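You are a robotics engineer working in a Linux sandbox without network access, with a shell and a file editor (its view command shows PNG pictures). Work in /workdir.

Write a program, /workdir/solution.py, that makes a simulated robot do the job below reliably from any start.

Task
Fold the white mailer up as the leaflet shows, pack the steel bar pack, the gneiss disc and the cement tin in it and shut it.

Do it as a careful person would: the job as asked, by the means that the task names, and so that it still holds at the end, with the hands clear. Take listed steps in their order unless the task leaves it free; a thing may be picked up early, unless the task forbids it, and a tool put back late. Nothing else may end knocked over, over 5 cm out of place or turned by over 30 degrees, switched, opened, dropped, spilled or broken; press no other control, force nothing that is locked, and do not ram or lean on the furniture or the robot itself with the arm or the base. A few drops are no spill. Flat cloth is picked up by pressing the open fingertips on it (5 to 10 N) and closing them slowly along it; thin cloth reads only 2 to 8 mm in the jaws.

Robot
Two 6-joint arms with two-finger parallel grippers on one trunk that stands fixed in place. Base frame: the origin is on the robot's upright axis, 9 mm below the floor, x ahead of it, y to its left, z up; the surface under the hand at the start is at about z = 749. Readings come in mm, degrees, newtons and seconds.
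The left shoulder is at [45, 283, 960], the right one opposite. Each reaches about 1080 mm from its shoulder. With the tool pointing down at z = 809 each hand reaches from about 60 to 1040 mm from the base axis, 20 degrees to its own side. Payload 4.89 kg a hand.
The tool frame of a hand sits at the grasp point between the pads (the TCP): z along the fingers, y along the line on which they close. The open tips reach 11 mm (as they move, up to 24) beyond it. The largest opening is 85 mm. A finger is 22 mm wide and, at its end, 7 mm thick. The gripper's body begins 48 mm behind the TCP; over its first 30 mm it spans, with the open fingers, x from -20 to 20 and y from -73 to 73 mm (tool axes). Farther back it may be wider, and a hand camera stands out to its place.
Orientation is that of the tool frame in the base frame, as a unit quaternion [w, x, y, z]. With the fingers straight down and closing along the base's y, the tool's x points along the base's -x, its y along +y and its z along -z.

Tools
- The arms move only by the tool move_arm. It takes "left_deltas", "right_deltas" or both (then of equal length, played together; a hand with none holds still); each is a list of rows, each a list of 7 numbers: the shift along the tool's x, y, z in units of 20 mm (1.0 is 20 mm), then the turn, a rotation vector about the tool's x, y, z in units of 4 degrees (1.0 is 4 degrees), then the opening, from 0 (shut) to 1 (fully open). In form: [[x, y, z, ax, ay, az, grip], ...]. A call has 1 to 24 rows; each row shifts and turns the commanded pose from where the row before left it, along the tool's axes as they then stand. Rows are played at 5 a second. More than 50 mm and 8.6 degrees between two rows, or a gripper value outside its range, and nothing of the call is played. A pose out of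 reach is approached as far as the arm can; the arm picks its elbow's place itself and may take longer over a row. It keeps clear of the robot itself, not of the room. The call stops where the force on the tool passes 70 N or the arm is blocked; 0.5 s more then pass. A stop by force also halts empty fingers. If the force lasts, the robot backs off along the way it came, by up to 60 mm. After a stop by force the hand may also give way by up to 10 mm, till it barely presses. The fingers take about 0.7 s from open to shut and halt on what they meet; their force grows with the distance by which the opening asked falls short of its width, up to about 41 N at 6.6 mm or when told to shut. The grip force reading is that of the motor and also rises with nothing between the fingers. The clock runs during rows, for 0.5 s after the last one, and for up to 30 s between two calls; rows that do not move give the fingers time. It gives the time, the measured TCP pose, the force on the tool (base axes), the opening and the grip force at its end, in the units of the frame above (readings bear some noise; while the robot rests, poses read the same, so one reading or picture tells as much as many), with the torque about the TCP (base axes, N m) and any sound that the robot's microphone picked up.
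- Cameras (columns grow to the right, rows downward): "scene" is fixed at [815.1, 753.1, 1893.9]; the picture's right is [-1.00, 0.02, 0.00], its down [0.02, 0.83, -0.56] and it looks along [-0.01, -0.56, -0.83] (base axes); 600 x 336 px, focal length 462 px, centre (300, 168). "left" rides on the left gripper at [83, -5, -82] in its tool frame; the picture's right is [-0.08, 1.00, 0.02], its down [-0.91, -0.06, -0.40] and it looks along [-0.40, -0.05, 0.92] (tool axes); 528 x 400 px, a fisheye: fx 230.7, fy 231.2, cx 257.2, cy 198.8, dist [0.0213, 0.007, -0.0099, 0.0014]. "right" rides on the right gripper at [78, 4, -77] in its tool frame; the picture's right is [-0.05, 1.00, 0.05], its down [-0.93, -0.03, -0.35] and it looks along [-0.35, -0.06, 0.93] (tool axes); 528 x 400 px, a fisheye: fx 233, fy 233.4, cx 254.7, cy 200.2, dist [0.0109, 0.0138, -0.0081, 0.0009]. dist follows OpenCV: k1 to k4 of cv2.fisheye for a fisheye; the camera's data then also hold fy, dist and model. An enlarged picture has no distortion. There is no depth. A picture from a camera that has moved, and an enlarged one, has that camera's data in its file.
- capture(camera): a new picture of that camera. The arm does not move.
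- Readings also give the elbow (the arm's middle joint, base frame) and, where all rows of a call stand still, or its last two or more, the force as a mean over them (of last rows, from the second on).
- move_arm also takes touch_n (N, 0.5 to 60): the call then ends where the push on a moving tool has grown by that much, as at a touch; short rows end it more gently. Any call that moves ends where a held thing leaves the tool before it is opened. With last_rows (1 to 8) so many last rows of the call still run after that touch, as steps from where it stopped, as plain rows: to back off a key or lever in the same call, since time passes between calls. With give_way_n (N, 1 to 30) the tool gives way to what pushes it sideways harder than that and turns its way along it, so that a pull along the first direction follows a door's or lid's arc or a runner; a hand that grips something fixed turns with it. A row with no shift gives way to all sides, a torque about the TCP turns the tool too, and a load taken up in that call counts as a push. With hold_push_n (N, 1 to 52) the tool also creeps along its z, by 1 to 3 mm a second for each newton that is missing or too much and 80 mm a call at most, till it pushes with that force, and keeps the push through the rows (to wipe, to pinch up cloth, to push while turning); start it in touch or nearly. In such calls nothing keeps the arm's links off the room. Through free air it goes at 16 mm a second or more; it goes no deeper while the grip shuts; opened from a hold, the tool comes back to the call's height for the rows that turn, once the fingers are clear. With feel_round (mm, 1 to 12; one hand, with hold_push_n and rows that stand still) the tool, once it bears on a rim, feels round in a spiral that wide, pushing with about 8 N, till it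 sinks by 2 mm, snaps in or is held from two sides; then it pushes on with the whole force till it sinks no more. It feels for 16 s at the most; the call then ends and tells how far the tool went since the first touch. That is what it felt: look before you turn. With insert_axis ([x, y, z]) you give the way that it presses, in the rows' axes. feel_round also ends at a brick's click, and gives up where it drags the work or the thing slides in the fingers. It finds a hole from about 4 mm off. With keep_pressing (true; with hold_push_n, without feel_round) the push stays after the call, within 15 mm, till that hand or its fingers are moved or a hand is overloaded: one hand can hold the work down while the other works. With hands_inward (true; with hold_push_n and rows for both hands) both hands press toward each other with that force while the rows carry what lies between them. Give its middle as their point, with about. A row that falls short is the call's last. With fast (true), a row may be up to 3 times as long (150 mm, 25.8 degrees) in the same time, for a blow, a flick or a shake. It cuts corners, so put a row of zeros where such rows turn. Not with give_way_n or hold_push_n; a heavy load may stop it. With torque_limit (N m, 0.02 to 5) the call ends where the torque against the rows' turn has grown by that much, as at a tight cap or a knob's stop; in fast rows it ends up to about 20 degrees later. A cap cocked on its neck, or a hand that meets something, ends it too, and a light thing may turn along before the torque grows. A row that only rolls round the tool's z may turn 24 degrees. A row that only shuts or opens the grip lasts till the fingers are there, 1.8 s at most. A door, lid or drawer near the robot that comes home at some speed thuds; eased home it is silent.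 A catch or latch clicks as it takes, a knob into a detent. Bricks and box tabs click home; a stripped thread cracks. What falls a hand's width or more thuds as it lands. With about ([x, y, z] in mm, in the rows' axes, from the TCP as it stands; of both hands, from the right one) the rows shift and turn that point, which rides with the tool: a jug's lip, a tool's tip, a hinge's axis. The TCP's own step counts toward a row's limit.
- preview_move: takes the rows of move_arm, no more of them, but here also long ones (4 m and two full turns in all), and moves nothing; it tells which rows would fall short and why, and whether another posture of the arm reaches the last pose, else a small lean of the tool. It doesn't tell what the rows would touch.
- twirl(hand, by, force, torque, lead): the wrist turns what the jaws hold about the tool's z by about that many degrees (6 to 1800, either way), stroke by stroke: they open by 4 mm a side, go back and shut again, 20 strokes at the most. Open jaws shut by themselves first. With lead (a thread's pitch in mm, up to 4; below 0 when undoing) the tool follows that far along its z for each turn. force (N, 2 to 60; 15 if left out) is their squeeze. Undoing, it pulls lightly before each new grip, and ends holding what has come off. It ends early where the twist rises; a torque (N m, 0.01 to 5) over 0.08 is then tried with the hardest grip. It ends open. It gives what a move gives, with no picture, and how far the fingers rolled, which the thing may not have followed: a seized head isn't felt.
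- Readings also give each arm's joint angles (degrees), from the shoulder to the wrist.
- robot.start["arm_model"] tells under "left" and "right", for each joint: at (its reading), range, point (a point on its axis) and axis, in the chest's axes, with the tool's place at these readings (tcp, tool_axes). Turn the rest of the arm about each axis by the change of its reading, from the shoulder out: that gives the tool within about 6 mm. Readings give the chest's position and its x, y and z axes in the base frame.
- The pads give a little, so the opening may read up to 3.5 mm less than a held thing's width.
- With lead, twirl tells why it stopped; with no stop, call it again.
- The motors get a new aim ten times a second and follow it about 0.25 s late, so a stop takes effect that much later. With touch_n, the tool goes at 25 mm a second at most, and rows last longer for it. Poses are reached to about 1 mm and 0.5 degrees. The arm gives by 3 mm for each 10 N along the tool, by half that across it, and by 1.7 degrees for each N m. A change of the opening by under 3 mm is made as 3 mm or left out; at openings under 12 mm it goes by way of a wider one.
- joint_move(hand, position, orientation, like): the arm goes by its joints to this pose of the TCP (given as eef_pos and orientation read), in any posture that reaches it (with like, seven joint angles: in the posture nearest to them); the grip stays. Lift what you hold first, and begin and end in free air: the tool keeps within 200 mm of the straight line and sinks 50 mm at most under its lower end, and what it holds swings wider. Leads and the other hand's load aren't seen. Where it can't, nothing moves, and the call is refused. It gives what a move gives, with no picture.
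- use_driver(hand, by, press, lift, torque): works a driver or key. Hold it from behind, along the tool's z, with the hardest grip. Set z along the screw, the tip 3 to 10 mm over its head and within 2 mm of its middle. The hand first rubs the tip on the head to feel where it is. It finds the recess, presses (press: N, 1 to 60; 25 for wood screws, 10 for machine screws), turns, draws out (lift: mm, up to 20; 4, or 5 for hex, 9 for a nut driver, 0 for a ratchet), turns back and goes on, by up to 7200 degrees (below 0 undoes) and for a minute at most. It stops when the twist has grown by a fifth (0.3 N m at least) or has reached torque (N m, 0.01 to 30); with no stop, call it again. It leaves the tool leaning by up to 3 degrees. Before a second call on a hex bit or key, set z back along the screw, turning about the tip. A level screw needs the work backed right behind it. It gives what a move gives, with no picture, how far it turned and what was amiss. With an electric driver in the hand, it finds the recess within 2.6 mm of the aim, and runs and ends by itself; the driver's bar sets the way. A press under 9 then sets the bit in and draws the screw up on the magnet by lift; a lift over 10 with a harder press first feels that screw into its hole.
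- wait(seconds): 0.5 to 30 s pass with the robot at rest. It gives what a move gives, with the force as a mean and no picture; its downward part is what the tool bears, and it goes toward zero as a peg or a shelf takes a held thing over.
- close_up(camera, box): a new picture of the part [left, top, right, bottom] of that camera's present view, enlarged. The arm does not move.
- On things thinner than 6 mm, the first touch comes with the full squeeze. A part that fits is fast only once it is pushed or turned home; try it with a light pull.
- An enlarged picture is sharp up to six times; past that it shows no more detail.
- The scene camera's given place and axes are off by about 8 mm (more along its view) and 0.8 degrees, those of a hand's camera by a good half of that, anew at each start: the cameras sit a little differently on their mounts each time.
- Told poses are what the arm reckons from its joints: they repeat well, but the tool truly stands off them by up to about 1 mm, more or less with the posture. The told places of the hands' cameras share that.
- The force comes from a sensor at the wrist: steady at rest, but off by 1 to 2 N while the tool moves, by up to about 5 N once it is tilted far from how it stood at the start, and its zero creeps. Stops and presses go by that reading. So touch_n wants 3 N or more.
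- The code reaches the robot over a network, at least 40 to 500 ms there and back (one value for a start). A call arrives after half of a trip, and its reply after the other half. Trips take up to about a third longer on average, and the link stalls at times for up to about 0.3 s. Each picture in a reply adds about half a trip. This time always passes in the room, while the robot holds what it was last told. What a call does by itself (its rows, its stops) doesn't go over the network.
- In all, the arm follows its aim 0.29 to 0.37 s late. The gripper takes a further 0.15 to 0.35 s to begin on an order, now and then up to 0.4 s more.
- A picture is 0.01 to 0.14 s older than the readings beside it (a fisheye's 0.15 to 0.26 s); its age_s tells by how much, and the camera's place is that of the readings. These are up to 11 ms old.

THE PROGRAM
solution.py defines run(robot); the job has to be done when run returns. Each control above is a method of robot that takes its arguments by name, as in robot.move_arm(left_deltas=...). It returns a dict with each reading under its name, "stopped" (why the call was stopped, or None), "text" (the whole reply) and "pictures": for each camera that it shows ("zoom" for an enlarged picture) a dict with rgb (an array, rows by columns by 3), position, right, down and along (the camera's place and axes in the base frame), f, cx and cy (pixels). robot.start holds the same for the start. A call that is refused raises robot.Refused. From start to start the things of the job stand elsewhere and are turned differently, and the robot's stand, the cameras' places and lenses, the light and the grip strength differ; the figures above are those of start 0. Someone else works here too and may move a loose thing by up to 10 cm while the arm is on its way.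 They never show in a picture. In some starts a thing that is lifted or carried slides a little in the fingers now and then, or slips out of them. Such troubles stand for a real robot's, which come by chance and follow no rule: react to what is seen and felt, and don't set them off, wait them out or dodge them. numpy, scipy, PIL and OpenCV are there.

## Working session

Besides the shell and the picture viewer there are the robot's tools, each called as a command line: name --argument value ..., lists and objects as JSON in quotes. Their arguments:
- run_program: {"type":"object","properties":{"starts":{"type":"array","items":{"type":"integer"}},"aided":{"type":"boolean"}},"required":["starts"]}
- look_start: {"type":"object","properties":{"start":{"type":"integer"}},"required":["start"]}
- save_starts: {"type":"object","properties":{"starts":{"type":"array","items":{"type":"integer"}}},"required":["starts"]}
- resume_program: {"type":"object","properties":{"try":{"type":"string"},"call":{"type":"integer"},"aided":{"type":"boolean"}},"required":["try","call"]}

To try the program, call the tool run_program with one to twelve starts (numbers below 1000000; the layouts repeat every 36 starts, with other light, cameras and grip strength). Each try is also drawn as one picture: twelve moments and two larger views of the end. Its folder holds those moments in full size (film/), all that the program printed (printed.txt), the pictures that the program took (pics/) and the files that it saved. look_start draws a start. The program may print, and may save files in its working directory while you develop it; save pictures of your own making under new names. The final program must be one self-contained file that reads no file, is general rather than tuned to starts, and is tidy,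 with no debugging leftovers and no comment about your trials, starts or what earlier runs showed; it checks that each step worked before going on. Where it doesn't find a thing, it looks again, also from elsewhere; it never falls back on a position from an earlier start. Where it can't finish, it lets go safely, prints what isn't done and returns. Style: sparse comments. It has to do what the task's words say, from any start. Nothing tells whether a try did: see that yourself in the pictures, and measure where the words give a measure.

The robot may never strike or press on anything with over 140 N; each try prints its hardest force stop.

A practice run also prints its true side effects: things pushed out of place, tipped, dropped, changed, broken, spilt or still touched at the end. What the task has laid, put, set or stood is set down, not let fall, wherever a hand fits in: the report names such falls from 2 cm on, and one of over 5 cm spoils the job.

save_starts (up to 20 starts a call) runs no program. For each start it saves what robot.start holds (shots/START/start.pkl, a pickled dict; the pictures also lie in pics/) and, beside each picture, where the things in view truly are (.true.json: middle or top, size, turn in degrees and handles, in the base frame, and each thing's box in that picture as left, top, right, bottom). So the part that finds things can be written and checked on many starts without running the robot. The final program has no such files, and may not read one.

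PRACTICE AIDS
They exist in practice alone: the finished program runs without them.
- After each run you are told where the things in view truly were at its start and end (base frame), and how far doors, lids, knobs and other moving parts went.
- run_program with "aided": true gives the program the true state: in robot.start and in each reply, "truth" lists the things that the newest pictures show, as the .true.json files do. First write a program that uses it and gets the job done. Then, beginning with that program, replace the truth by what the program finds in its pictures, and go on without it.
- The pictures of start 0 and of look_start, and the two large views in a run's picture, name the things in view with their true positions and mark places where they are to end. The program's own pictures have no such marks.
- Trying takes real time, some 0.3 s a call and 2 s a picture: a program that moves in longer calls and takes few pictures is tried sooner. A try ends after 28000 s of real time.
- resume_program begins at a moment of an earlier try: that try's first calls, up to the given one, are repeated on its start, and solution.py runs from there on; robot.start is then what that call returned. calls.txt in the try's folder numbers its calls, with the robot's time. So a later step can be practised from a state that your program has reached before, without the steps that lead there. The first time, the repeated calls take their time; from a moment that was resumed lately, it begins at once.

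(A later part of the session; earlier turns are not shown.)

```bash
cd /workdir; cat src/80_run.py src/45_carry.py
```

```text
    # ------------------------------------------------------------ checking and recovering

    def locate(self, views, shapes, creases=None):
        """Finds the mailer's place; with creases, also their angles and those of all loose panels."""
        edges, fits = [Edges(view) for view in views], []
        for shape in shapes:
            loose = ["lid", "flap"] if shape["top", -1] > 60 else carried_by("front") + carried_by("back")
            ranges = {}
            if creases is not None:
                ranges = {name: shape[name] + vec(-12, 13) for name in loose} | dict.fromkeys(creases, (-12, 121))
            near, far = (fit_mailer(edges, T, shape, ranges) for T in (self.box, search_mailer(views, self.box, shape)))
            fits.append(first_unless_beaten([near, far], 0.03))
            log("   fits %.2f %.2f" % (near[0], far[0]), {n: round(float(fits[-1][2][n])) for n in ranges})
        fit, box, angles = first_unless_beaten(fits, 0.07)
        if fit > LEAST_FIT:
            self.box, self.angles = box, angles
        return fit > LEAST_FIT

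    def inspect(self, creases=(), *other_shapes):
        """Withdraws the hands, and finds the mailer's place and these creases' angles."""
        for stand in (self.aside, self.lookout):
            self.travel({side: stand(side) for side in HAND}, 0)
            if self.locate(self.look(), [*other_shapes, self.angles], creases):
                self.trace("inspected")
                return
        raise Failed("the mailer was lost from sight")

    def fetch(self):
        """Brings the mailer back if it has been moved, by its front wall or, before that is up, by its flap."""
        place = self.tray_place() if self.angles["inner", -1] > 45 else self.work_place()
        by_front = self.angles["front"] > 60
        if self.away_from(place) < (25 if by_front else 14) or self.angles["flap"] > 20:
            return
        log("!! fetch")
        if self.flat:
            return self.place_blank()
        held = {side: pinch_pose(side) if by_front else flap_pose(side, 0, self.angles["back"]) for side in HAND}
        side = max(HAND, key=lambda s: joint_room(s, np.array([self.box, place]) @ held[s]).min())
        self.pinch_front(side) if by_front else self.pinch_flap(side, self.angles["back"])
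        self.box = place
        self.go(side, self.arms.shifted(side, 4 * Z), frame(4 * Z) @ place @ held[side], place @ held[side], speed=60)
        self.leave_front(side) if by_front else self.leave_flap(side)
        self.inspect()

    def back_off(self):
        """Sets down or lets go of whatever the hands hold, and draws them back."""
        arms = self.arms
        for side in sorted(HAND, key=lambda s: s == arms.pressing):
            with contextlib.suppress(Failed):
                if arms.pressing == side:
                    arms.let_up(side)
                if arms.carrier == side:
                    arms.carrier = None
                    if arms.grip(side, 0) > 30:
                        self.go(side, arms.shifted(side, (self.box[2, 3] - arms.tip(side)[2]) * Z), touch_n=8)
                if arms.opening[side] < arms.width(side) - 1.5:
                    arms.grip(side, min(arms.width(side) + 14, FULL_OPENING))
                if arms.tip(side)[2] < arms.low + 160:
                    self.go(side, arms.aim[side] @ frame(-85 * Z), speed=80)

    def fold(self, action, creases, least, usual, others=()):
        """Repeats an action until the creases are seen to stay bent. The others bend along with them."""
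        trouble = "the card did not stay folded"
        for _ in range(3):
            try:
                self.fetch()
                action()
            except Failed as error:
                log("!! failed:", error)
                trouble = error
                self.back_off()
            self.inspect(creases, self.angles | dict.fromkeys([*creases, *others], usual))
            if all(self.angles[name] >= least for name in creases):
                return
            log("!! not folded")
        raise Failed(trouble)

    def steps(self):
        def fold(*args):
            return partial(self.fold, *args)
        yield "finding the mailer and the things", self.survey
        yield "laying the blank at the table's edge", self.place_blank
        yield "raising the back wall", fold(self.raise_back, ["back"], 70, 82)
        yield "raising the front wall", fold(self.raise_front, ["front"], 81, 86)
        for s in (-1, 1):
            ears = [("front ear", s), ("back ear", s)]
            yield f"folding the {HAND[s]} ears in", fold(partial(self.fold_ears, s), ears, 78, 91)
        for s in (-1, 1):
            square = ["front", "back"] + [(name, s) for name in ("front ear", "back ear", "top", "inner")]
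            yield f"rolling the {HAND[s]} wall over", fold(partial(self.roll_side, s), [("outer", s)], 82, 90, square)
            yield "pressing its tabs home", partial(self.tamp, *{s, -1})
        for name in (PACK, DISC, TIN):
            yield f"packing the {name}", partial(self.pack, name)
        for s in HAND:
            yield f"folding the {HAND[s]} wing", fold(partial(self.fold_wing, s), [("wing", s)], 89, 95)
        yield "folding the flap", fold(self.fold_flap, ["flap"], 38, 49)
        yield "creasing the lid", fold(self.crease_lid, ["lid"], 38, 49)
        yield "shutting the lid", fold(self.shut_lid, ["lid"], 88, 90, ["flap"])


def run(robot):
    job = Job(robot)
    steps = list(job.steps())
    for number, (_, step) in enumerate(steps):
        try:
            step()
        except Exception as error:
            job.back_off()
            print(f"Stopped: {error}. Not done:", "; ".join(name for name, _ in steps[number:]))
            return
    print("The mailer is folded, packed and shut.")

    # ------------------------------------------------------------ carrying things

    def grasp_merit(self, side, thing, place, camera, lean, later=False):
        """Above 0 where the arm reaches this grasp of the thing at that place and the fingers have room."""
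        pose = place @ thing.grasp(camera, lean)
        room = joint_room(side, np.array([pose, pose @ frame(-100 * Z), frame(30 * Z) @ pose])).min()
        reach = thing.span(camera) / 2 + 16
        fingers = apply(pose, [(0, -reach, 15), (0, reach, 15)])
        gaps = [np.linalg.norm(fingers - other.middle, axis=1).min() - other.length / 2 - 12
                for other in self.others(thing.name)]
        merit = min(room, 20, 300 - side * place[1, 3], *gaps)
        if later or not self.flat:
            box = self.tray_place() if self.flat else self.box
            way = np.linspace(frame(30 * Z) @ pose, beside_tray(side, box, frame(30 * Z) @ pose), 7)
            merit = min(merit, off_tray(side, box, np.array([pose, pose @ frame(-100 * Z), *way])) - 7)
        elif merit > 0 and off_blank(self.box, fingers).min() < 14:
            merit /= 4
        awkward = abs(lean) / 30 + abs(lean_and_roll(pose)[2]) / 120 + (thing.span(camera) - thing.width) / 10
        return merit / (1 + awkward)

    def side_of(self, point):
        return 1 if apply(np.linalg.inv(self.tray_place()), point)[0] > 0 else -1

    def grasps(self, thing, sides, leans):
        """The hand, the camera's bearing and the lean of each possible grasp, the best first."""
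        lengthwise = thing.length < 75 and len(leans) > 1
        cameras = range(0, 360, 15 if thing.name != PACK else 90 if lengthwise else 180)
        nearer = self.side_of(thing.middle)
        options = [(side == nearer, self.grasp_merit(side, thing, thing.place, camera, lean), side, camera, lean)
                   for side in sides for camera in cameras for lean in leans]
        return [option[2:] for option in sorted(options, reverse=True) if option[1] > 0]

    def parking_options(self, thing):
        spots = self.free_spots(thing)
        for leans in ((0, 15, -15), (24, -28), (-40, -40)):
            for hand in (self.side_of(thing.middle), -self.side_of(thing.middle)):
                near = spots[np.linalg.norm(spots[:, :2] - (60, -420 * hand), axis=1) < 800 + 5 * abs(leans[1])][:50]
                for side, camera, lean in self.grasps(thing, [hand], leans)[:10]:
                    roll = lean_and_roll(thing.place @ thing.grasp(camera, lean))[2]
                    for spot, spin in itertools.product(near, (0, 25, -25, 50, -50, 75, -75)):
                        place = flat_frame(*spot, bearing(thing.place[:3, 0]) + spin)
                        if abs(roll + spin) < 175 and self.grasp_merit(side, thing, place, camera, lean) > 0:
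                            yield side, camera, lean, place

    def ready_for_packing(self, thing, place):
        side, cameras = self.side_of(place[:3, 3]), range(0, 360, 180 if thing.name == PACK else 45)
        return max(self.grasp_merit(side, thing, place, camera, PACKING_LEAN, later=True) for camera in cameras) > 3

    def parking_plan(self, thing):
        """A hand, a grasp and a free place; if there is one, a place from which the thing can be taken for packing."""
        first = None
        for option in itertools.islice(self.parking_options(thing), 400):
            if self.ready_for_packing(thing, option[-1]):
                return option
            first = first or option
        if first is None:
            raise Failed(f"there is no way to move the {thing.name} aside")
        return first

    def way_to(self, side, goal):
        """A path that keeps the hand and its camera clear of the upright lid."""
        ends = (self.arms.aim[side], goal)
        x, y, _ = self.local([pose[:3, 3] for pose in ends]).T
        if self.flat or y.max() < 0 or (y.min() > 170 and abs(x[1] - x[0]) < 60):
            return [goal]
        return [within_reach(side, beside_tray(side, self.box, pose)) for pose in ends] + [goal]

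    def travel(self, goals, opening):
        self.arms.move({side: self.way_to(side, goal) for side, goal in goals.items()}, opening=opening, rest=1)

    def pick(self, name, side, camera, lean):
        """Looks at the thing from close by and lifts it. Gives False if it has moved or was missed."""
        arms, expected = self.arms, self.things[name]
        grasp = expected.place @ expected.grasp(camera, lean)
        self.travel({side: grasp @ frame(-100 * Z), -side: self.resting(-side)}, FULL_OPENING)
        cells = grid(frame(expected.middle), (-180, 181), (-180, 181), 3.0)
        thing = find_thing(name, self.look(side), cells, self.others(name), self.box if self.flat else None)
        if thing is None:
            self.withdraw()
            self.seek(name, self.look())
            return False
        spin = wrap(2 * (bearing(thing.place[:3, 0]) - bearing(expected.place[:3, 0]))) / 2 * (name == PACK)
        thing.place = flat_frame(*thing.middle, bearing(expected.place[:3, 0]) + spin)
        self.things[name] = thing
        self.trace_thing(thing)
        if np.linalg.norm(thing.middle - expected.middle) > 15 or abs(spin) > 12:
            return False
        grasp, span = thing.place @ thing.grasp(camera, lean), thing.span(camera)
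        if self.flat and off_blank(self.box, thing.middle) < span / 2 + 25:
            grasp = frame(1.5 * Z) @ grasp
        self.go(side, grasp @ frame(-28 * Z), opening=min(FULL_OPENING, span + 18), speed=120)
        if not self.go(side, grasp, touch_n=12) and abs(arms.grip(side, 0) - span) < 9:
            setattr(thing, "length" if camera % 180 == 90 and name == PACK else "width", arms.width(side) + 0.5)
            arms.carrier = side
            self.go(side, arms.shifted(side, 30 * Z), speed=100)
            return True
        arms.grip(side, FULL_OPENING)
        self.go(side, grasp @ frame(-100 * Z))
        return False

    def set_down(self, side, pose, room):
        arms = self.arms
        self.go(side, frame(8 * Z) @ pose, speed=100)
        if arms.width(side) < 30:
            raise Failed("a thing slipped from the fingers")
        self.go(side, frame(-4 * Z) @ pose, speed=12, touch_n=8)
        self.trace("set down")
        arms.carrier = None
        arms.grip(side, min(FULL_OPENING, arms.width(side) + room))

    def recover(self, name):
        """Finds a thing again that has slipped from the fingers or had to be let go."""
        side = min(HAND, key=lambda s: self.arms.tip(s)[2])
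        over_tray = not self.flat and abs(self.local(self.arms.tip(side))[:2]).max() < 135
        self.back_off()
        if over_tray:
            self.inspect()
            if self.look_in(self.things[name]):
                return
            self.withdraw()
        else:
            self.arms.grip(side, FULL_OPENING)
        self.seek(name, self.look())

    def resting(self, side):
        return hand_pose((420, -side * 580, self.box[2, 3] + 250), camera=180) if self.flat else self.aside(side)

    def withdraw(self):
        self.travel({side: self.lookout(side) for side in HAND}, 0)

    def park(self, name):
        side, camera, lean, place = self.parking_plan(self.things[name])
        log("   park", name, side, camera, lean, self.table.local(place[:3, 3]))
        try:
            if self.pick(name, side, camera, lean):
                pose = place @ self.things[name].grasp(camera, lean)
                self.go(side, *self.way_to(side, frame(30 * Z) @ pose))
                self.set_down(side, pose, 18)
                self.things[name].place = place
                self.go(side, pose @ frame(-100 * Z))
        except Failed:
            log("!! failed:", sys.exc_info()[1])
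            self.recover(name)
```

```bash
cd /workdir && cat src/50_fold.py src/39_poses.py
```

```text
    # ------------------------------------------------------------ folding the tray

    def raise_back(self):
        """Tips the blank over the table's edge to get a finger under the lid, then bends the back wall over."""
        arms, side = self.arms, self.hand_for(back_room, 1)

        def finger(*args):
            return self.box @ mirrored(side, hand_pose(*args))

        def push(*args):
            return self.box @ back_pose(side, *args)

        def presser(y, z):
            return self.at((0, y, z), opening=FULL_OPENING, corner=(-11, 0))
        self.go(-side, presser(-110, 90), presser(-110, 15), opening=FULL_OPENING)
        self.go(side, finger((140, 280, 110), (30, 10), 10), finger((110, 286, 43), (53, 16), 22), opening=0)
        self.go(-side, presser(-110, -8), speed=25)
        self.trace("tipped")
        self.go(side, finger((66, 270, 43), (53, 16), 22), speed=100)
        self.trace("under")
        self.go(-side, presser(-108, 30), self.box @ floor_pose(25), self.box @ floor_pose(6), speed=70)
        arms.press(-side, 35)
        self.trace("pressed")
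        self.go(side, *[push(a, 203 - a / 6, 68, (42, 20), 30 - a / 4) for a in range(30, 100, 10)],
                push(105, 170, 50, (30, 25), 7), push(114, 110, 25, (15, 25), 7), push(114, 52, 5, (5, 25), 7),
                push(128, 52, 0, (0, 18), 6), push(142, 50, 0, (0, 10), 3), push(152, 48, 0, (0, 5), 3), speed=130)
        arms.wait(7)
        self.trace("held")
        self.go(side, push(120, 52, 0, (0, 25), 7), finger((10, 100, 70), (5, 32), 0),
                finger((90, 160, 110), (15, 22), 0), finger((240, 150, 170), (15, 10), -45), self.aside(side))
        arms.let_up(-side)
        self.go(-side, self.nudged(-side, -side * 45, 0, 35))

    def hold_floor(self, side, y, lean):
        tips = (side * 72, -3, 110), (side * 35, y, 28), (side * 35, y, 6)
        self.go(side, *[self.at(tip, (side * lean, 0), corner=(0, -side * PAD)) for tip in tips], opening=0)
        self.arms.press(side, 35)

    def leave_floor(self, side):
        self.arms.let_up(side)
        self.go(side, self.nudged(side, side * 30, -5, 70))

    def raise_front(self):
        side = self.hand_for(front_room, -1)

        def push(angle, r=50):
            return self.box @ front_pose(side, angle, r)
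        self.hold_floor(-side, 18, 22)
        self.go(side, frame(80 * Z) @ push(0, 74), frame(15 * Z) @ push(0, 74), push(-2, 68), opening=0)
        self.go(side, *[push(a, 61) for a in range(0, 70, 10)], *map(push, np.linspace(75, 154, 8)), speed=90)
        self.arms.wait(6)
        self.trace("held")
        clear = self.at((side * 60, -130, 110), (0, -15), outward(side))
        self.go(side, push(110, 52), push(75, 62), clear, self.aside(side))
        self.leave_floor(-side)

    def fold_ears(self, side):
        """Sweeps the ears well past square, so that they spring back to square."""
        self.hold_floor(-side, 0, 25)
        for end in (-1, 1):
            def sweep(angle, r=42):
                return self.box @ ear_pose(side, end, angle, r)
            self.go(side, frame(70 * Z) @ sweep(0, 105), sweep(-28, 88), opening=0)
            self.go(side, sweep(-35, 50), sweep(0, 47), *map(sweep, np.linspace(18, 163, 9)), speed=90)
            self.trace("ear")
            self.arms.wait(3)
            clear = self.at((side * 190, 0, 110), (side * 25, 0))
            self.go(side, sweep(110), sweep(75), frame(25 * Z) @ sweep(55, 65), clear)
        self.leave_floor(-side)

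    def pinch(self, side, pose):
        self.go(side, pose, opening=0, rest=4)
        if not 1.5 < self.arms.width(side) < 7:
            raise Failed("the card is not between the fingers")

    def pinch_front(self, side):
        """Takes the front wall between the fingers and sets it upright."""
        self.go(side, self.box @ pinch_pose(side, -70, 110), self.box @ pinch_pose(side, -68), opening=45)
        self.go(side, self.box @ pinch_pose(side, -66), opening=16, rest=2)
        self.pinch(side, self.box @ pinch_pose(side))
        self.trace("pinched")

    def leave_front(self, side):
        self.arms.grip(side, 40)
        self.go(side, self.nudged(side, side * 30, 0, 70))

    def prop_back(self):
        """Holds the back wall upright with the right hand, so that its ear passes under the left wall's top."""
        start = min(self.angles["back"] - 13, 65)
        self.go(1, self.at((90, -30, 250), (25, 0), 0), frame(45 * Z) @ self.box @ prop_pose(85),
                frame(60 * Z) @ self.box @ prop_pose(start), self.box @ prop_pose(start), opening=0)
        self.go(1, *[self.box @ prop_pose(a) for a in np.linspace(start, 91, 5)], speed=80)
        self.trace("upright")

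    def raise_side(self, side):
        """The other hand lifts the mailer by its front wall, for a finger to get under the side's edge."""
        def push(angle, r):
            return self.box @ side_pose(side, angle, r)
        held = pinch_pose(-side)
        self.pinch_front(-side)
        self.box = self.tray_place()
        self.go(-side, self.box @ held, speed=100)
        self.go(-side, self.box @ frame((34 if side < 0 else 20) * Z, turn(Y, -side * 5)) @ held, speed=80)
        self.trace("lifted")
        self.go(side, self.at((side * 262, 0, 110), (side * 15, 0)), push(14, 150), push(15, 131), opening=0)
        self.go(-side, self.box @ held, speed=80)
        self.trace("lowered")
        self.go(side, *[push(a, 130) for a in range(20, 81, 10)], speed=120)

    def raise_again(self, side):
        """Stands a half-rolled wall up with one finger, and brings the other over its inner half."""
        def behind(angle, opening=FULL_OPENING, lean=48):
            point = outside(("outer", side), {("outer", side): angle}, side * (SIDE_X + 50), 0)
            return self.at(point, (side * lean, -3), opening=opening, corner=(0, -side * opening / 2))
        path = [behind(angle) for angle in np.linspace(max(self.angles["outer", side] - 12, 25), 88, 6)]
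        self.pinch_front(-side)
        self.go(side, path[0] @ frame(-70 * Z), opening=FULL_OPENING)
        self.go(side, *path, speed=70)
        for opening in np.linspace(FULL_OPENING, ROLLING, 4)[1:]:
            self.go(side, behind(88, opening), opening=opening)
        self.trace("stood")
        self.go(side, *[behind(88, ROLLING, lean) for lean in (38, 28, 18, 8)], speed=40)

    def roll_side(self, side):
        """Raises a side wall, and rolls its inner half over with one finger while the other comes down outside it."""
        def finger(x, z, lean=0):
            return self.at((side * x, 0, z), (-side * lean, -3), opening=ROLLING, corner=(0, side * ROLLING / 2))

        def rolled(angle):
            r, lean = (np.interp(angle, (90, 155), ends) for ends in ((41, 52), (0, 10)))
            angles = {("outer", side): 90, ("top", side): angle / 2, ("inner", side): angle / 2}
            point = outside(("inner", side), angles, side * (INNER_X + r), 0)
            return finger(side * point[0], point[2], lean)
        if self.angles["inner", side] < 45:
            self.raise_side(side)
            self.arms.grip(side, ROLLING)
            self.go(side, finger(112, 112), finger(88, 108), finger(68, 92), rolled(90), speed=70)
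        else:
            self.raise_again(side)
        self.trace("level")
        # How the wall springs back from here on, should its tabs miss their slots.
        self.angles.update({("outer", side): 48, ("top", side): 46, ("inner", side): 50})
        if side < 0:
            self.leave_front(1)
            self.prop_back()
        astride = self.at((side * 95, 0, 18), (-side * 10, -3), opening=30)
        self.go(side, *map(rolled, (105, 120, 135, 148)), astride, speed=60)
        self.trace("astride")
        self.arms.grip(side, 34)
        self.trace("near")
        self.latch(side)
        if side < 0:
            self.go(1, self.box @ prop_pose(80), frame(45 * Z) @ self.box @ prop_pose(80), self.above(1))
        else:
            self.leave_front(-1)

    def latch(self, side):
        """Squeezes the doubled wall and rocks the hand inward, which drags the tabs down into their slots."""
        arms, upright = self.arms, self.at((side * 100, 0, 20), (0, -3), opening=10)
        arms.heard = ""
        for _ in range(3):
            arms.grip(side, 0)
            self.go(side, upright, speed=5)
            self.trace("righted")
            for lean in (8, 11, 14, 17, 20):
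                if arms.heard.count("click") < 2:
                    corner = (0, -side * (5 + 18 * sin(lean)))
                    pad_top = self.at((side * 104, 0, 58), (-side * lean, -3), opening=10, corner=corner)
                    self.go(side, pad_top @ frame(37 * Z), speed=10)
                    self.trace("lean")
            arms.grip(side, arms.width(side) + 5)
            self.go(side, upright, speed=20)
            if arms.heard.count("click") >= 2:
                break
        arms.grip(side, 60)
        self.go(side, self.at((side * 100, 0, 85), (0, -3)), self.aside(side))

    def tamp(self, *sides):
        """Presses the inner walls fully down, and feels that their tops are level with the rim."""
        for side in sides:
            def finger(z):
                return self.at((side * 100, 0, z), (0, -3))
            self.go(side, finger(100), finger(72), opening=0)
            self.go(side, finger(53), speed=15, touch_n=20)
            self.trace("tamp")
            height = self.local(self.arms.tip(side))[2]
            self.go(side, finger(100), self.aside(side))
            if not HEIGHT - 4 < height < HEIGHT + 5:
                raise Failed("a side wall's tabs are not in their slots")


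# ---------------------------------------------------------------- hand poses in the box frame

PACKING_LEAN = 15
ROLLING, STRADDLE = 52, 70


def outward(side):
    """The bearing that keeps a hand's camera on its own side."""
    return 90 - 90 * side


def back_pose(side, angle, r, x, lean, gap):
    """The shut fingers, a gap under the back wall and lid at r from the wall's crease."""
    point = outside("back", {"back": angle}, x, HALF_DEPTH + r) + gap * vec(0, sin(angle), -cos(angle))
    return mirrored(side, hand_pose(point, lean, np.interp(angle, (20, 80), (25, 0))))


def floor_pose(z):
    """The open fingers on the floor, with the hand low enough for the lid to swing over it."""
    return hand_pose((0, -36, z), (0, -50), opening=FULL_OPENING, corner=(11, 0))


def prop_pose(angle):
    """The right hand's shut fingers behind the top of the flap, with the back wall at that angle."""
    return hand_pose(outside("back", {"back": angle}, 50, END_Y - 18), (25, 0.6 * (90 - angle)), 0, corner=(0, 13))


def front_pose(side, angle, r):
    """The shut fingers under the front wall, r from its crease: first their back, later their tips."""
    point = outside("front", {"front": angle}, side * 40, -HALF_DEPTH - r)
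    lean = (side * 12, np.interp(angle, (70, 120), (-22, -30)))
    thickness, depth = np.interp(angle, (100, 125), (13, PAD)), np.interp(angle, (60, 75, 100, 125), (20, 6, 6, 0))
    return hand_pose(point, lean, outward(side), corner=(0, -side * thickness)) @ frame(depth * Z)


def ear_pose(side, end, angle, r):
    """The shut fingers behind an ear. At the back the hand starts out leaning, to pass under the lid's wing."""
    x = EAR_X + r * cos(angle) + 13 * sin(angle)
    y = HALF_DEPTH + 2 - r * sin(angle) + 13 * cos(angle)
    ducked = np.interp(angle, (20, 100), (1, 0)) * (end > 0)
    lean = (side * (20 + 15 * ducked), -8 * (end > 0) - 10 * ducked)
    return hand_pose((side * x, end * y + 8 * ducked, 20), lean, side * 60 * ducked - 90)


def side_pose(side, angle, r):
    """The back of the shut fingers under the edge of a side panel."""
    point = outside(("outer", side), {("outer", side): angle}, side * (SIDE_X + r), 0)
    lean = side * vec(np.interp(angle, (20, 80), (30, 15)), np.interp(angle, (20, 80), (14, 0)))
    return hand_pose(point, lean, corner=(0, side * 13)) @ frame(25 * Z)


def wing_pose(side, angle, r):
    gap = np.interp(angle, (120, 170), (14, 9))
    tip = (side * (WING_X + r * cos(angle) + gap * sin(angle)), HALF_DEPTH - r * sin(angle) + gap * cos(angle), 140)
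    lean = (side * np.interp(angle, (0, 90, 170), (20, 28, 20)), np.interp(angle, (100, 160), (-10, -35)))
    return hand_pose(tip, lean, outward(side))


def flap_pose(side, angle=0, back=90):
    """The fingers on both faces of the flap, with the lid in line with the back wall."""
    upright = hand_pose((side * 40, HALF_DEPTH, 214), (side * 25, 0), outward(side))
    flat = np.linalg.inv(panel_frames({"back": 90})["flap"]) @ upright
    return panel_frames({"back": back, "flap": angle})["flap"] @ flat


def pinch_pose(side, y=-HALF_DEPTH, z=41):
    """The fingers on both faces of the front wall."""
    return hand_pose((side * 50, y, z), (side * 25, 0), outward(side))


def tray_pose(x, y, z, spin=0):
    """The shut fingers in the tray, leaning clear of the lid and the walls."""
    lean = np.interp(x, (-72, -25, 25, 72), (17, 0, 0, -17)), np.interp(y, (-40, -16), (9, -PACKING_LEAN))
    return hand_pose((x, y, z), lean, spin - 90)


def lid_pose(angle, gap):
    """The right hand's shut fingers, a gap behind the lid."""
    point = outside("lid", {"back": 90, "lid": angle}, 15, LID_Y + 100) + gap * vec(0, cos(angle), sin(angle))
    lean = (10, np.interp(angle, (0, 40), (12, 0)))
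    return hand_pose(point, lean, 0, corner=(0, np.interp(angle, (20, 60), (12, PAD))))


def tuck_pose(lid, flap, r):
    """One of the right hand's open fingers on the flap, r from its crease, and the other on the lid."""
    angles = {"back": 90, "lid": lid, "flap": flap}
    behind = np.sqrt(STRADDLE ** 2 - (r * sin(flap)) ** 2) - r * cos(flap) - CARD
    front, rear = outside("flap", angles, 15, FLAP_Y + r), outside("lid", angles, 15, FLAP_Y - behind)
    return hand_pose(front, (0, -bearing((rear - front)[1:])), 0, STRADDLE, (0, STRADDLE / 2))


def least_room(places, poses):
    return np.min([joint_room(side, places @ pose) for side, pose in poses], axis=0)


def back_room(side, places):
    """The joints' room, with the box frame at these places, if this hand raises the back wall."""
    return least_room(places, [(side, back_pose(side, 114, 52, 0, (0, 30), 7)),
                               (side, back_pose(side, 16, 230, 110, (53, 16), 25)),
                               (-side, floor_pose(20)), (-side, floor_pose(-6))])


def front_room(side, places):
    knuckle = places @ vec(side * 55 + 20, -208, 0, 1)
    return np.minimum(joint_room(side, places @ front_pose(side, 0, 72)), knuckle[..., 0] - PLATE_X)


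def blank_room(places):
    """The joints' least room while the walls and ears are folded."""
    ears = [(s, ear_pose(s, *pose)) for s in HAND for pose in ((1, -28, 88), (-1, -28, 88), (1, 0, 105))]
    walls = [np.maximum(room(1, places), room(-1, places)) for room in (back_room, front_room)]
    return np.min([least_room(places, ears), *walls], axis=0)


def tray_gap(places, centres, radii):
    """How far balls stay from the tray, its upright lid and its spread wings, at each of these places."""
    centres = (centres - places[..., None, :3, 3]) @ places[..., :3, :3]
    blocks = (((0, 0, 0), (105, 64, 66)), ((0, 62, 150), (87, 3, 91)), ((0, 62, 124), (145, 3, 56)))
    gaps = [np.linalg.norm(np.maximum(abs(centres - middle) - half, 0), axis=-1) - radii for middle, half in blocks]
    return np.min(gaps, axis=(0, -1))


def off_tray(side, box, poses):
    """How far the gripper, its camera and the wrist stay from the tray in these poses."""
    balls = vec((0, 35, 5, 12), (0, -35, 5, 12), (0, 50, -50, 25), (0, -50, -50, 25),
                (83, 0, -82, 28), (-8, 0, -100, 48), (0, 0, -180, 45))
    gripper = np.array([apply(pose, balls[:, :3]) for pose in poses])
    return min(tray_gap(box, gripper, balls[:, 3]).min(), tray_gap(box, *wrist_balls(side, poses)).min())


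def beside_tray(side, box, pose):
    x, y, _ = apply(np.linalg.inv(box), pose[:3, 3])
    return frame(box[:3, :2] @ (side * max(265 - side * x, 0), min(200 - y, 0))) @ pose


def tray_room(places):
    """The arms' least room from the side walls on."""
    poses = [(1, flap_pose(1, 88)), (1, prop_pose(60)), (-1, tray_pose(70, 4, 9))]
    poses += [(s, pose) for s in HAND
              for pose in (side_pose(s, 14, 150), wing_pose(s, -14, 85), flap_pose(s) @ frame(-55 * Z), flap_pose(s))]
    return np.minimum(least_room(places, poses), tray_gap(places, *wrist_balls(1, places @ tray_pose(12, 28, 5))))
```

```bash
cd /workdir && cat src/60_pack.py src/70_lid.py; grep -h "passed its limit" runs/0[4-9]*/log.txt /dev/null | wc -l;  grep -H "passed its limit" runs/0[4-9]*/log.txt | grep '>>' | cut -c1-150
```

```text
    # ------------------------------------------------------------ packing

    def berth(self, thing):
        """Where in the tray a thing goes, clear of the wings, the flap and the fingers that bring the next."""
        half = thing.width / 2
        if thing.name == PACK:
            return vec(half - 80, 4)
        if thing.name == DISC:
            return vec(80 - half, -21)
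        pack, disc = self.things[PACK], self.things[DISC]
        (x, y), apart = self.local(disc.middle)[:2], disc.width / 2 + half + 2
        least = self.local(pack.middle)[0] + pack.width / 2 + 18 + half
        most = x - np.sqrt(max(apart ** 2 - (28 - y) ** 2, 0))
        return vec(np.clip((least + most) / 2, 12, 28), 28)

    def in_tray(self, thing):
        return not self.flat and (abs(self.local(thing.middle)[:2]) < (SIDE_X, HALF_DEPTH)).all()

    def look_in(self, thing):
        """Looks down into the tray with the left hand. Tells whether the thing lies in it."""
        self.travel({-1: self.at((-30, 0, 130), (0, -5)), 1: self.aside(1)}, FULL_OPENING)
        view, = self.look(-1)
        self.locate([view], [self.angles])
        place = find_in_tray(thing, view, self.box, self.others(thing.name))
        if place is not None:
            thing.place = place
        self.trace("looked in")
        self.trace_thing(thing)
        return place is not None

    def shove(self, thing):
        """The left hand's shut fingers push a thing sideways to its berth, while the right hand holds the mailer."""
        start, goal = self.local(thing.middle)[:2], self.berth(thing)
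        spin = 0 if thing.name == PACK else np.clip(bearing(goal - start), -25, 12)
        way = np.sign(goal[0]) * vec(cos(spin), sin(spin))
        end = start + way * (goal[0] - start[0]) / way[0]

        def pusher(middle, gap, z):
            x, y = np.clip(middle - way * (thing.width / 2 + 13 + gap), (-74, -40), (74, 28))
            return self.box @ tray_pose(x, y, z, spin)
        self.pinch_flap(1)
        self.go(-1, pusher(start, 3, 85), pusher(start, 3, 30), opening=0)
        touched = self.go(-1, pusher(start, 3, 9), touch_n=8)
        self.trace("down")
        # In a narrow gap only the slim ends of the fingers get in.
        height = self.local(self.arms.tip(-1))[2] + 1.5 if touched else 9
        if height < CARD + THING_HEIGHT - 2:
            self.go(-1, pusher(start, 3, height), pusher(end, 0, height), speed=50)
            self.trace("pushed")
        self.go(-1, self.nudged(-1, *-4 * way, 0), self.nudged(-1, *-4 * way, 75))
        self.leave_flap(1)

    def stow(self, thing):
        """Shoves a thing aside until it leaves room for the next. Gives False if it is not in the tray."""
        for leeway in (3, 4, 6, 9):
            if not self.look_in(thing):
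                return False
            goal = self.berth(thing)[0]
            if thing.name == TIN or np.sign(goal) * (goal - self.local(thing.middle)[0]) < leeway:
                return True
            self.shove(thing)
        return self.look_in(thing)

    def put_in(self, thing, side):
        x, y = (side * 27, 4) if thing.name == PACK else (27, -19) if thing.name == DISC else self.berth(thing)

        def over(x, y, z):
            return self.box @ flat_frame(x, y, z, -90) @ thing.grasp(0, PACKING_LEAN)
        approach = self.way_to(side, over(side * 250, -10, 30))
        self.go(side, *approach, over(side * 175, -10, 78), over(x, -10, 78), over(x, y, 55))
        self.set_down(side, over(x, y, CARD), 8)
        thing.place = self.box @ flat_frame(x, y, CARD, -90)
        self.go(side, over(x, y, 30), speed=100)
        self.go(side, self.box @ tray_pose(side * 25, -10, 100), *[self.aside(1)] * (side > 0))

    def pack(self, name):
        for _ in range(10):
            thing, side = self.things[name], self.side_of(self.things[name].middle)
            try:
                if self.in_tray(thing):
                    if self.stow(thing):
                        return self.inspect()
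                    raise Failed(f"the {name} is not in the tray")
                self.fetch()
                grasps = self.grasps(thing, [side], [PACKING_LEAN])
                if not grasps:
                    self.park(name)
                elif self.pick(name, *grasps[0]):
                    self.put_in(self.things[name], side)
            except Failed:
                log("!! failed:", sys.exc_info()[1])
                self.recover(name)
        raise Failed(f"the {name} could not be packed")

    # ------------------------------------------------------------ the lid

    def above(self, side):
        return self.at((side * 200, -10, 260), (side * 20, -5), outward(side))

    def pinch_flap(self, side, back=90):
        pose = self.box @ flap_pose(side, 0, self.angles["back"] + 0.7 * self.angles["lid"])
        self.go(side, self.above(side), pose @ frame(-55 * Z), pose, opening=45)
        self.go(side, pose, opening=16, rest=2)
        self.pinch(side, self.box @ flap_pose(side, 0, back))
        self.trace("flap held")

    def leave_flap(self, side):
        self.arms.grip(side, 40)
        self.go(side, self.arms.aim[side] @ frame(-55 * Z), self.above(side))

    def fold_wing(self, side):
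        def sweep(angle, r=42):
            return self.box @ wing_pose(side, angle, r)
        farthest = 164 if self.angles["wing", side] < 45 else 176
        self.pinch_flap(-side)
        self.go(side, frame(60 * Z) @ sweep(20, 110), sweep(-14, 85), sweep(-22), opening=0)
        self.go(side, *map(sweep, np.linspace(-10, farthest, 12)), speed=90)
        self.trace("wing")
        self.arms.wait(6)
        self.go(side, sweep(140), sweep(100), sweep(70, 55), sweep(50, 110))
        self.leave_flap(-side)

    def hold_rim(self):
        """The left hand presses on the left wall with spread fingers, so that the tray neither slides nor turns."""
        def fingers(x, z):
            return self.at((-x, 0, z), (-28, 0), outward(-1), FULL_OPENING, (-4, 0))
        self.go(-1, fingers(165, 106), fingers(105, 78), fingers(105, 69), opening=FULL_OPENING)
        self.arms.press(-1, 25)
        self.trace("rim held")

    def leave_rim(self):
        self.arms.let_up(-1)
        self.go(-1, self.nudged(-1, -60, 0, 30))

    def fold_flap(self):
        self.pinch_flap(1)
        self.hold_rim()
        self.go(1, *[self.box @ flap_pose(1, a) for a in np.linspace(10, 88, 8)])
        self.trace("flap")
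        self.arms.wait(4)
        self.go(1, *[self.box @ flap_pose(1, a) for a in (75, 62, 50)])
        self.leave_flap(1)
        self.leave_rim()

    def crease_lid(self):
        """Bends the lid down once with the flap outside, after which it stays half shut."""
        def push(angle, gap=0):
            return self.box @ lid_pose(angle, gap)
        self.hold_rim()
        self.go(1, self.at((190, 100, 215), (10, 5), 0), frame(25 * Z) @ push(0, 25), push(0, 10), opening=0)
        self.go(1, push(10), push(25), speed=80)
        if self.go(1, push(35), push(45), push(55), touch_n=8):
            raise Failed("the lid has caught on something")
        self.go(1, push(65), push(75), push(84), speed=80)
        self.trace("lid 84")
        self.arms.wait(4)
        self.go(1, push(70), push(55), push(40), frame(35 * Z) @ push(40), self.above(1))
        self.leave_rim()

    def shut_lid(self):
        """Curls the flap in behind the front wall with one finger, and presses the lid home with the other."""
        def rear_finger(y, z):
            return self.at((15, y, z), (0, 0), 0, STRADDLE, (0, -STRADDLE / 2))
        self.hold_rim()
        tucked = self.angles["lid"] > 70
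        if tucked:
            self.go(1, self.above(1), rear_finger(0, 130), opening=STRADDLE)
        else:
            start = self.box @ tuck_pose(self.angles["lid"] - 2, self.angles["flap"], 49)
            self.go(1, self.above(1), frame(45 * Z) @ start, opening=STRADDLE)
            self.go(1, start, speed=100)
            self.trace("straddle")
            for stage in ((56, 66, 49), (55, 82, 48), (53, 98, 47), (53, 116, 46), (62, 116, 43), (68, 111, 39)):
                self.go(1, self.box @ tuck_pose(*stage), speed=40)
                self.trace("tuck %d %d" % stage[:2])
        self.go(1, rear_finger(0, 74), speed=40)
        self.trace("over")
        self.go(1, rear_finger(-35, 69), speed=40)
        self.trace("near")
        self.go(1, rear_finger(-40, 54), speed=10, touch_n=15 if tucked else 7)
        self.trace("home")
        self.arms.wait(5)
        self.go(1, self.nudged(1, 0, 0, 100))
        self.leave_rim()
11
runs/044_start27/log.txt:      >> 129 stopped in row 4 (left hand): the force on the tool passed its limit at 70 N (the readings are from after the st
runs/046_start27/log.txt:      >> 7 stopped in row 3 (left hand): the force on the tool passed its limit at 78 N (the readings are from after the stop
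runs/046_start27/log.txt:      >> 57 stopped in row 7 (left hand): the force on the tool passed its limit at 88 N (the readings are from after the sto
runs/058_start143/log.txt:      >> 9 stopped in row 10 (left hand): the force on the tool passed its limit at 70 N (the readings are from after the st
runs/060_start162/log.txt:      >> 89 stopped in row 9 (right hand): the force on the tool passed its limit at 70 N (the readings are from after the s
runs/069_start260/log.txt:      >> 17 stopped in row 16 (right hand): the force on the tool passed its limit at 70 N (the readings are from after the 
runs/070_start260/log.txt:      >> 1 stopped in row 16 (right hand): the force on the tool passed its limit at 70 N (the readings are from after the s
```

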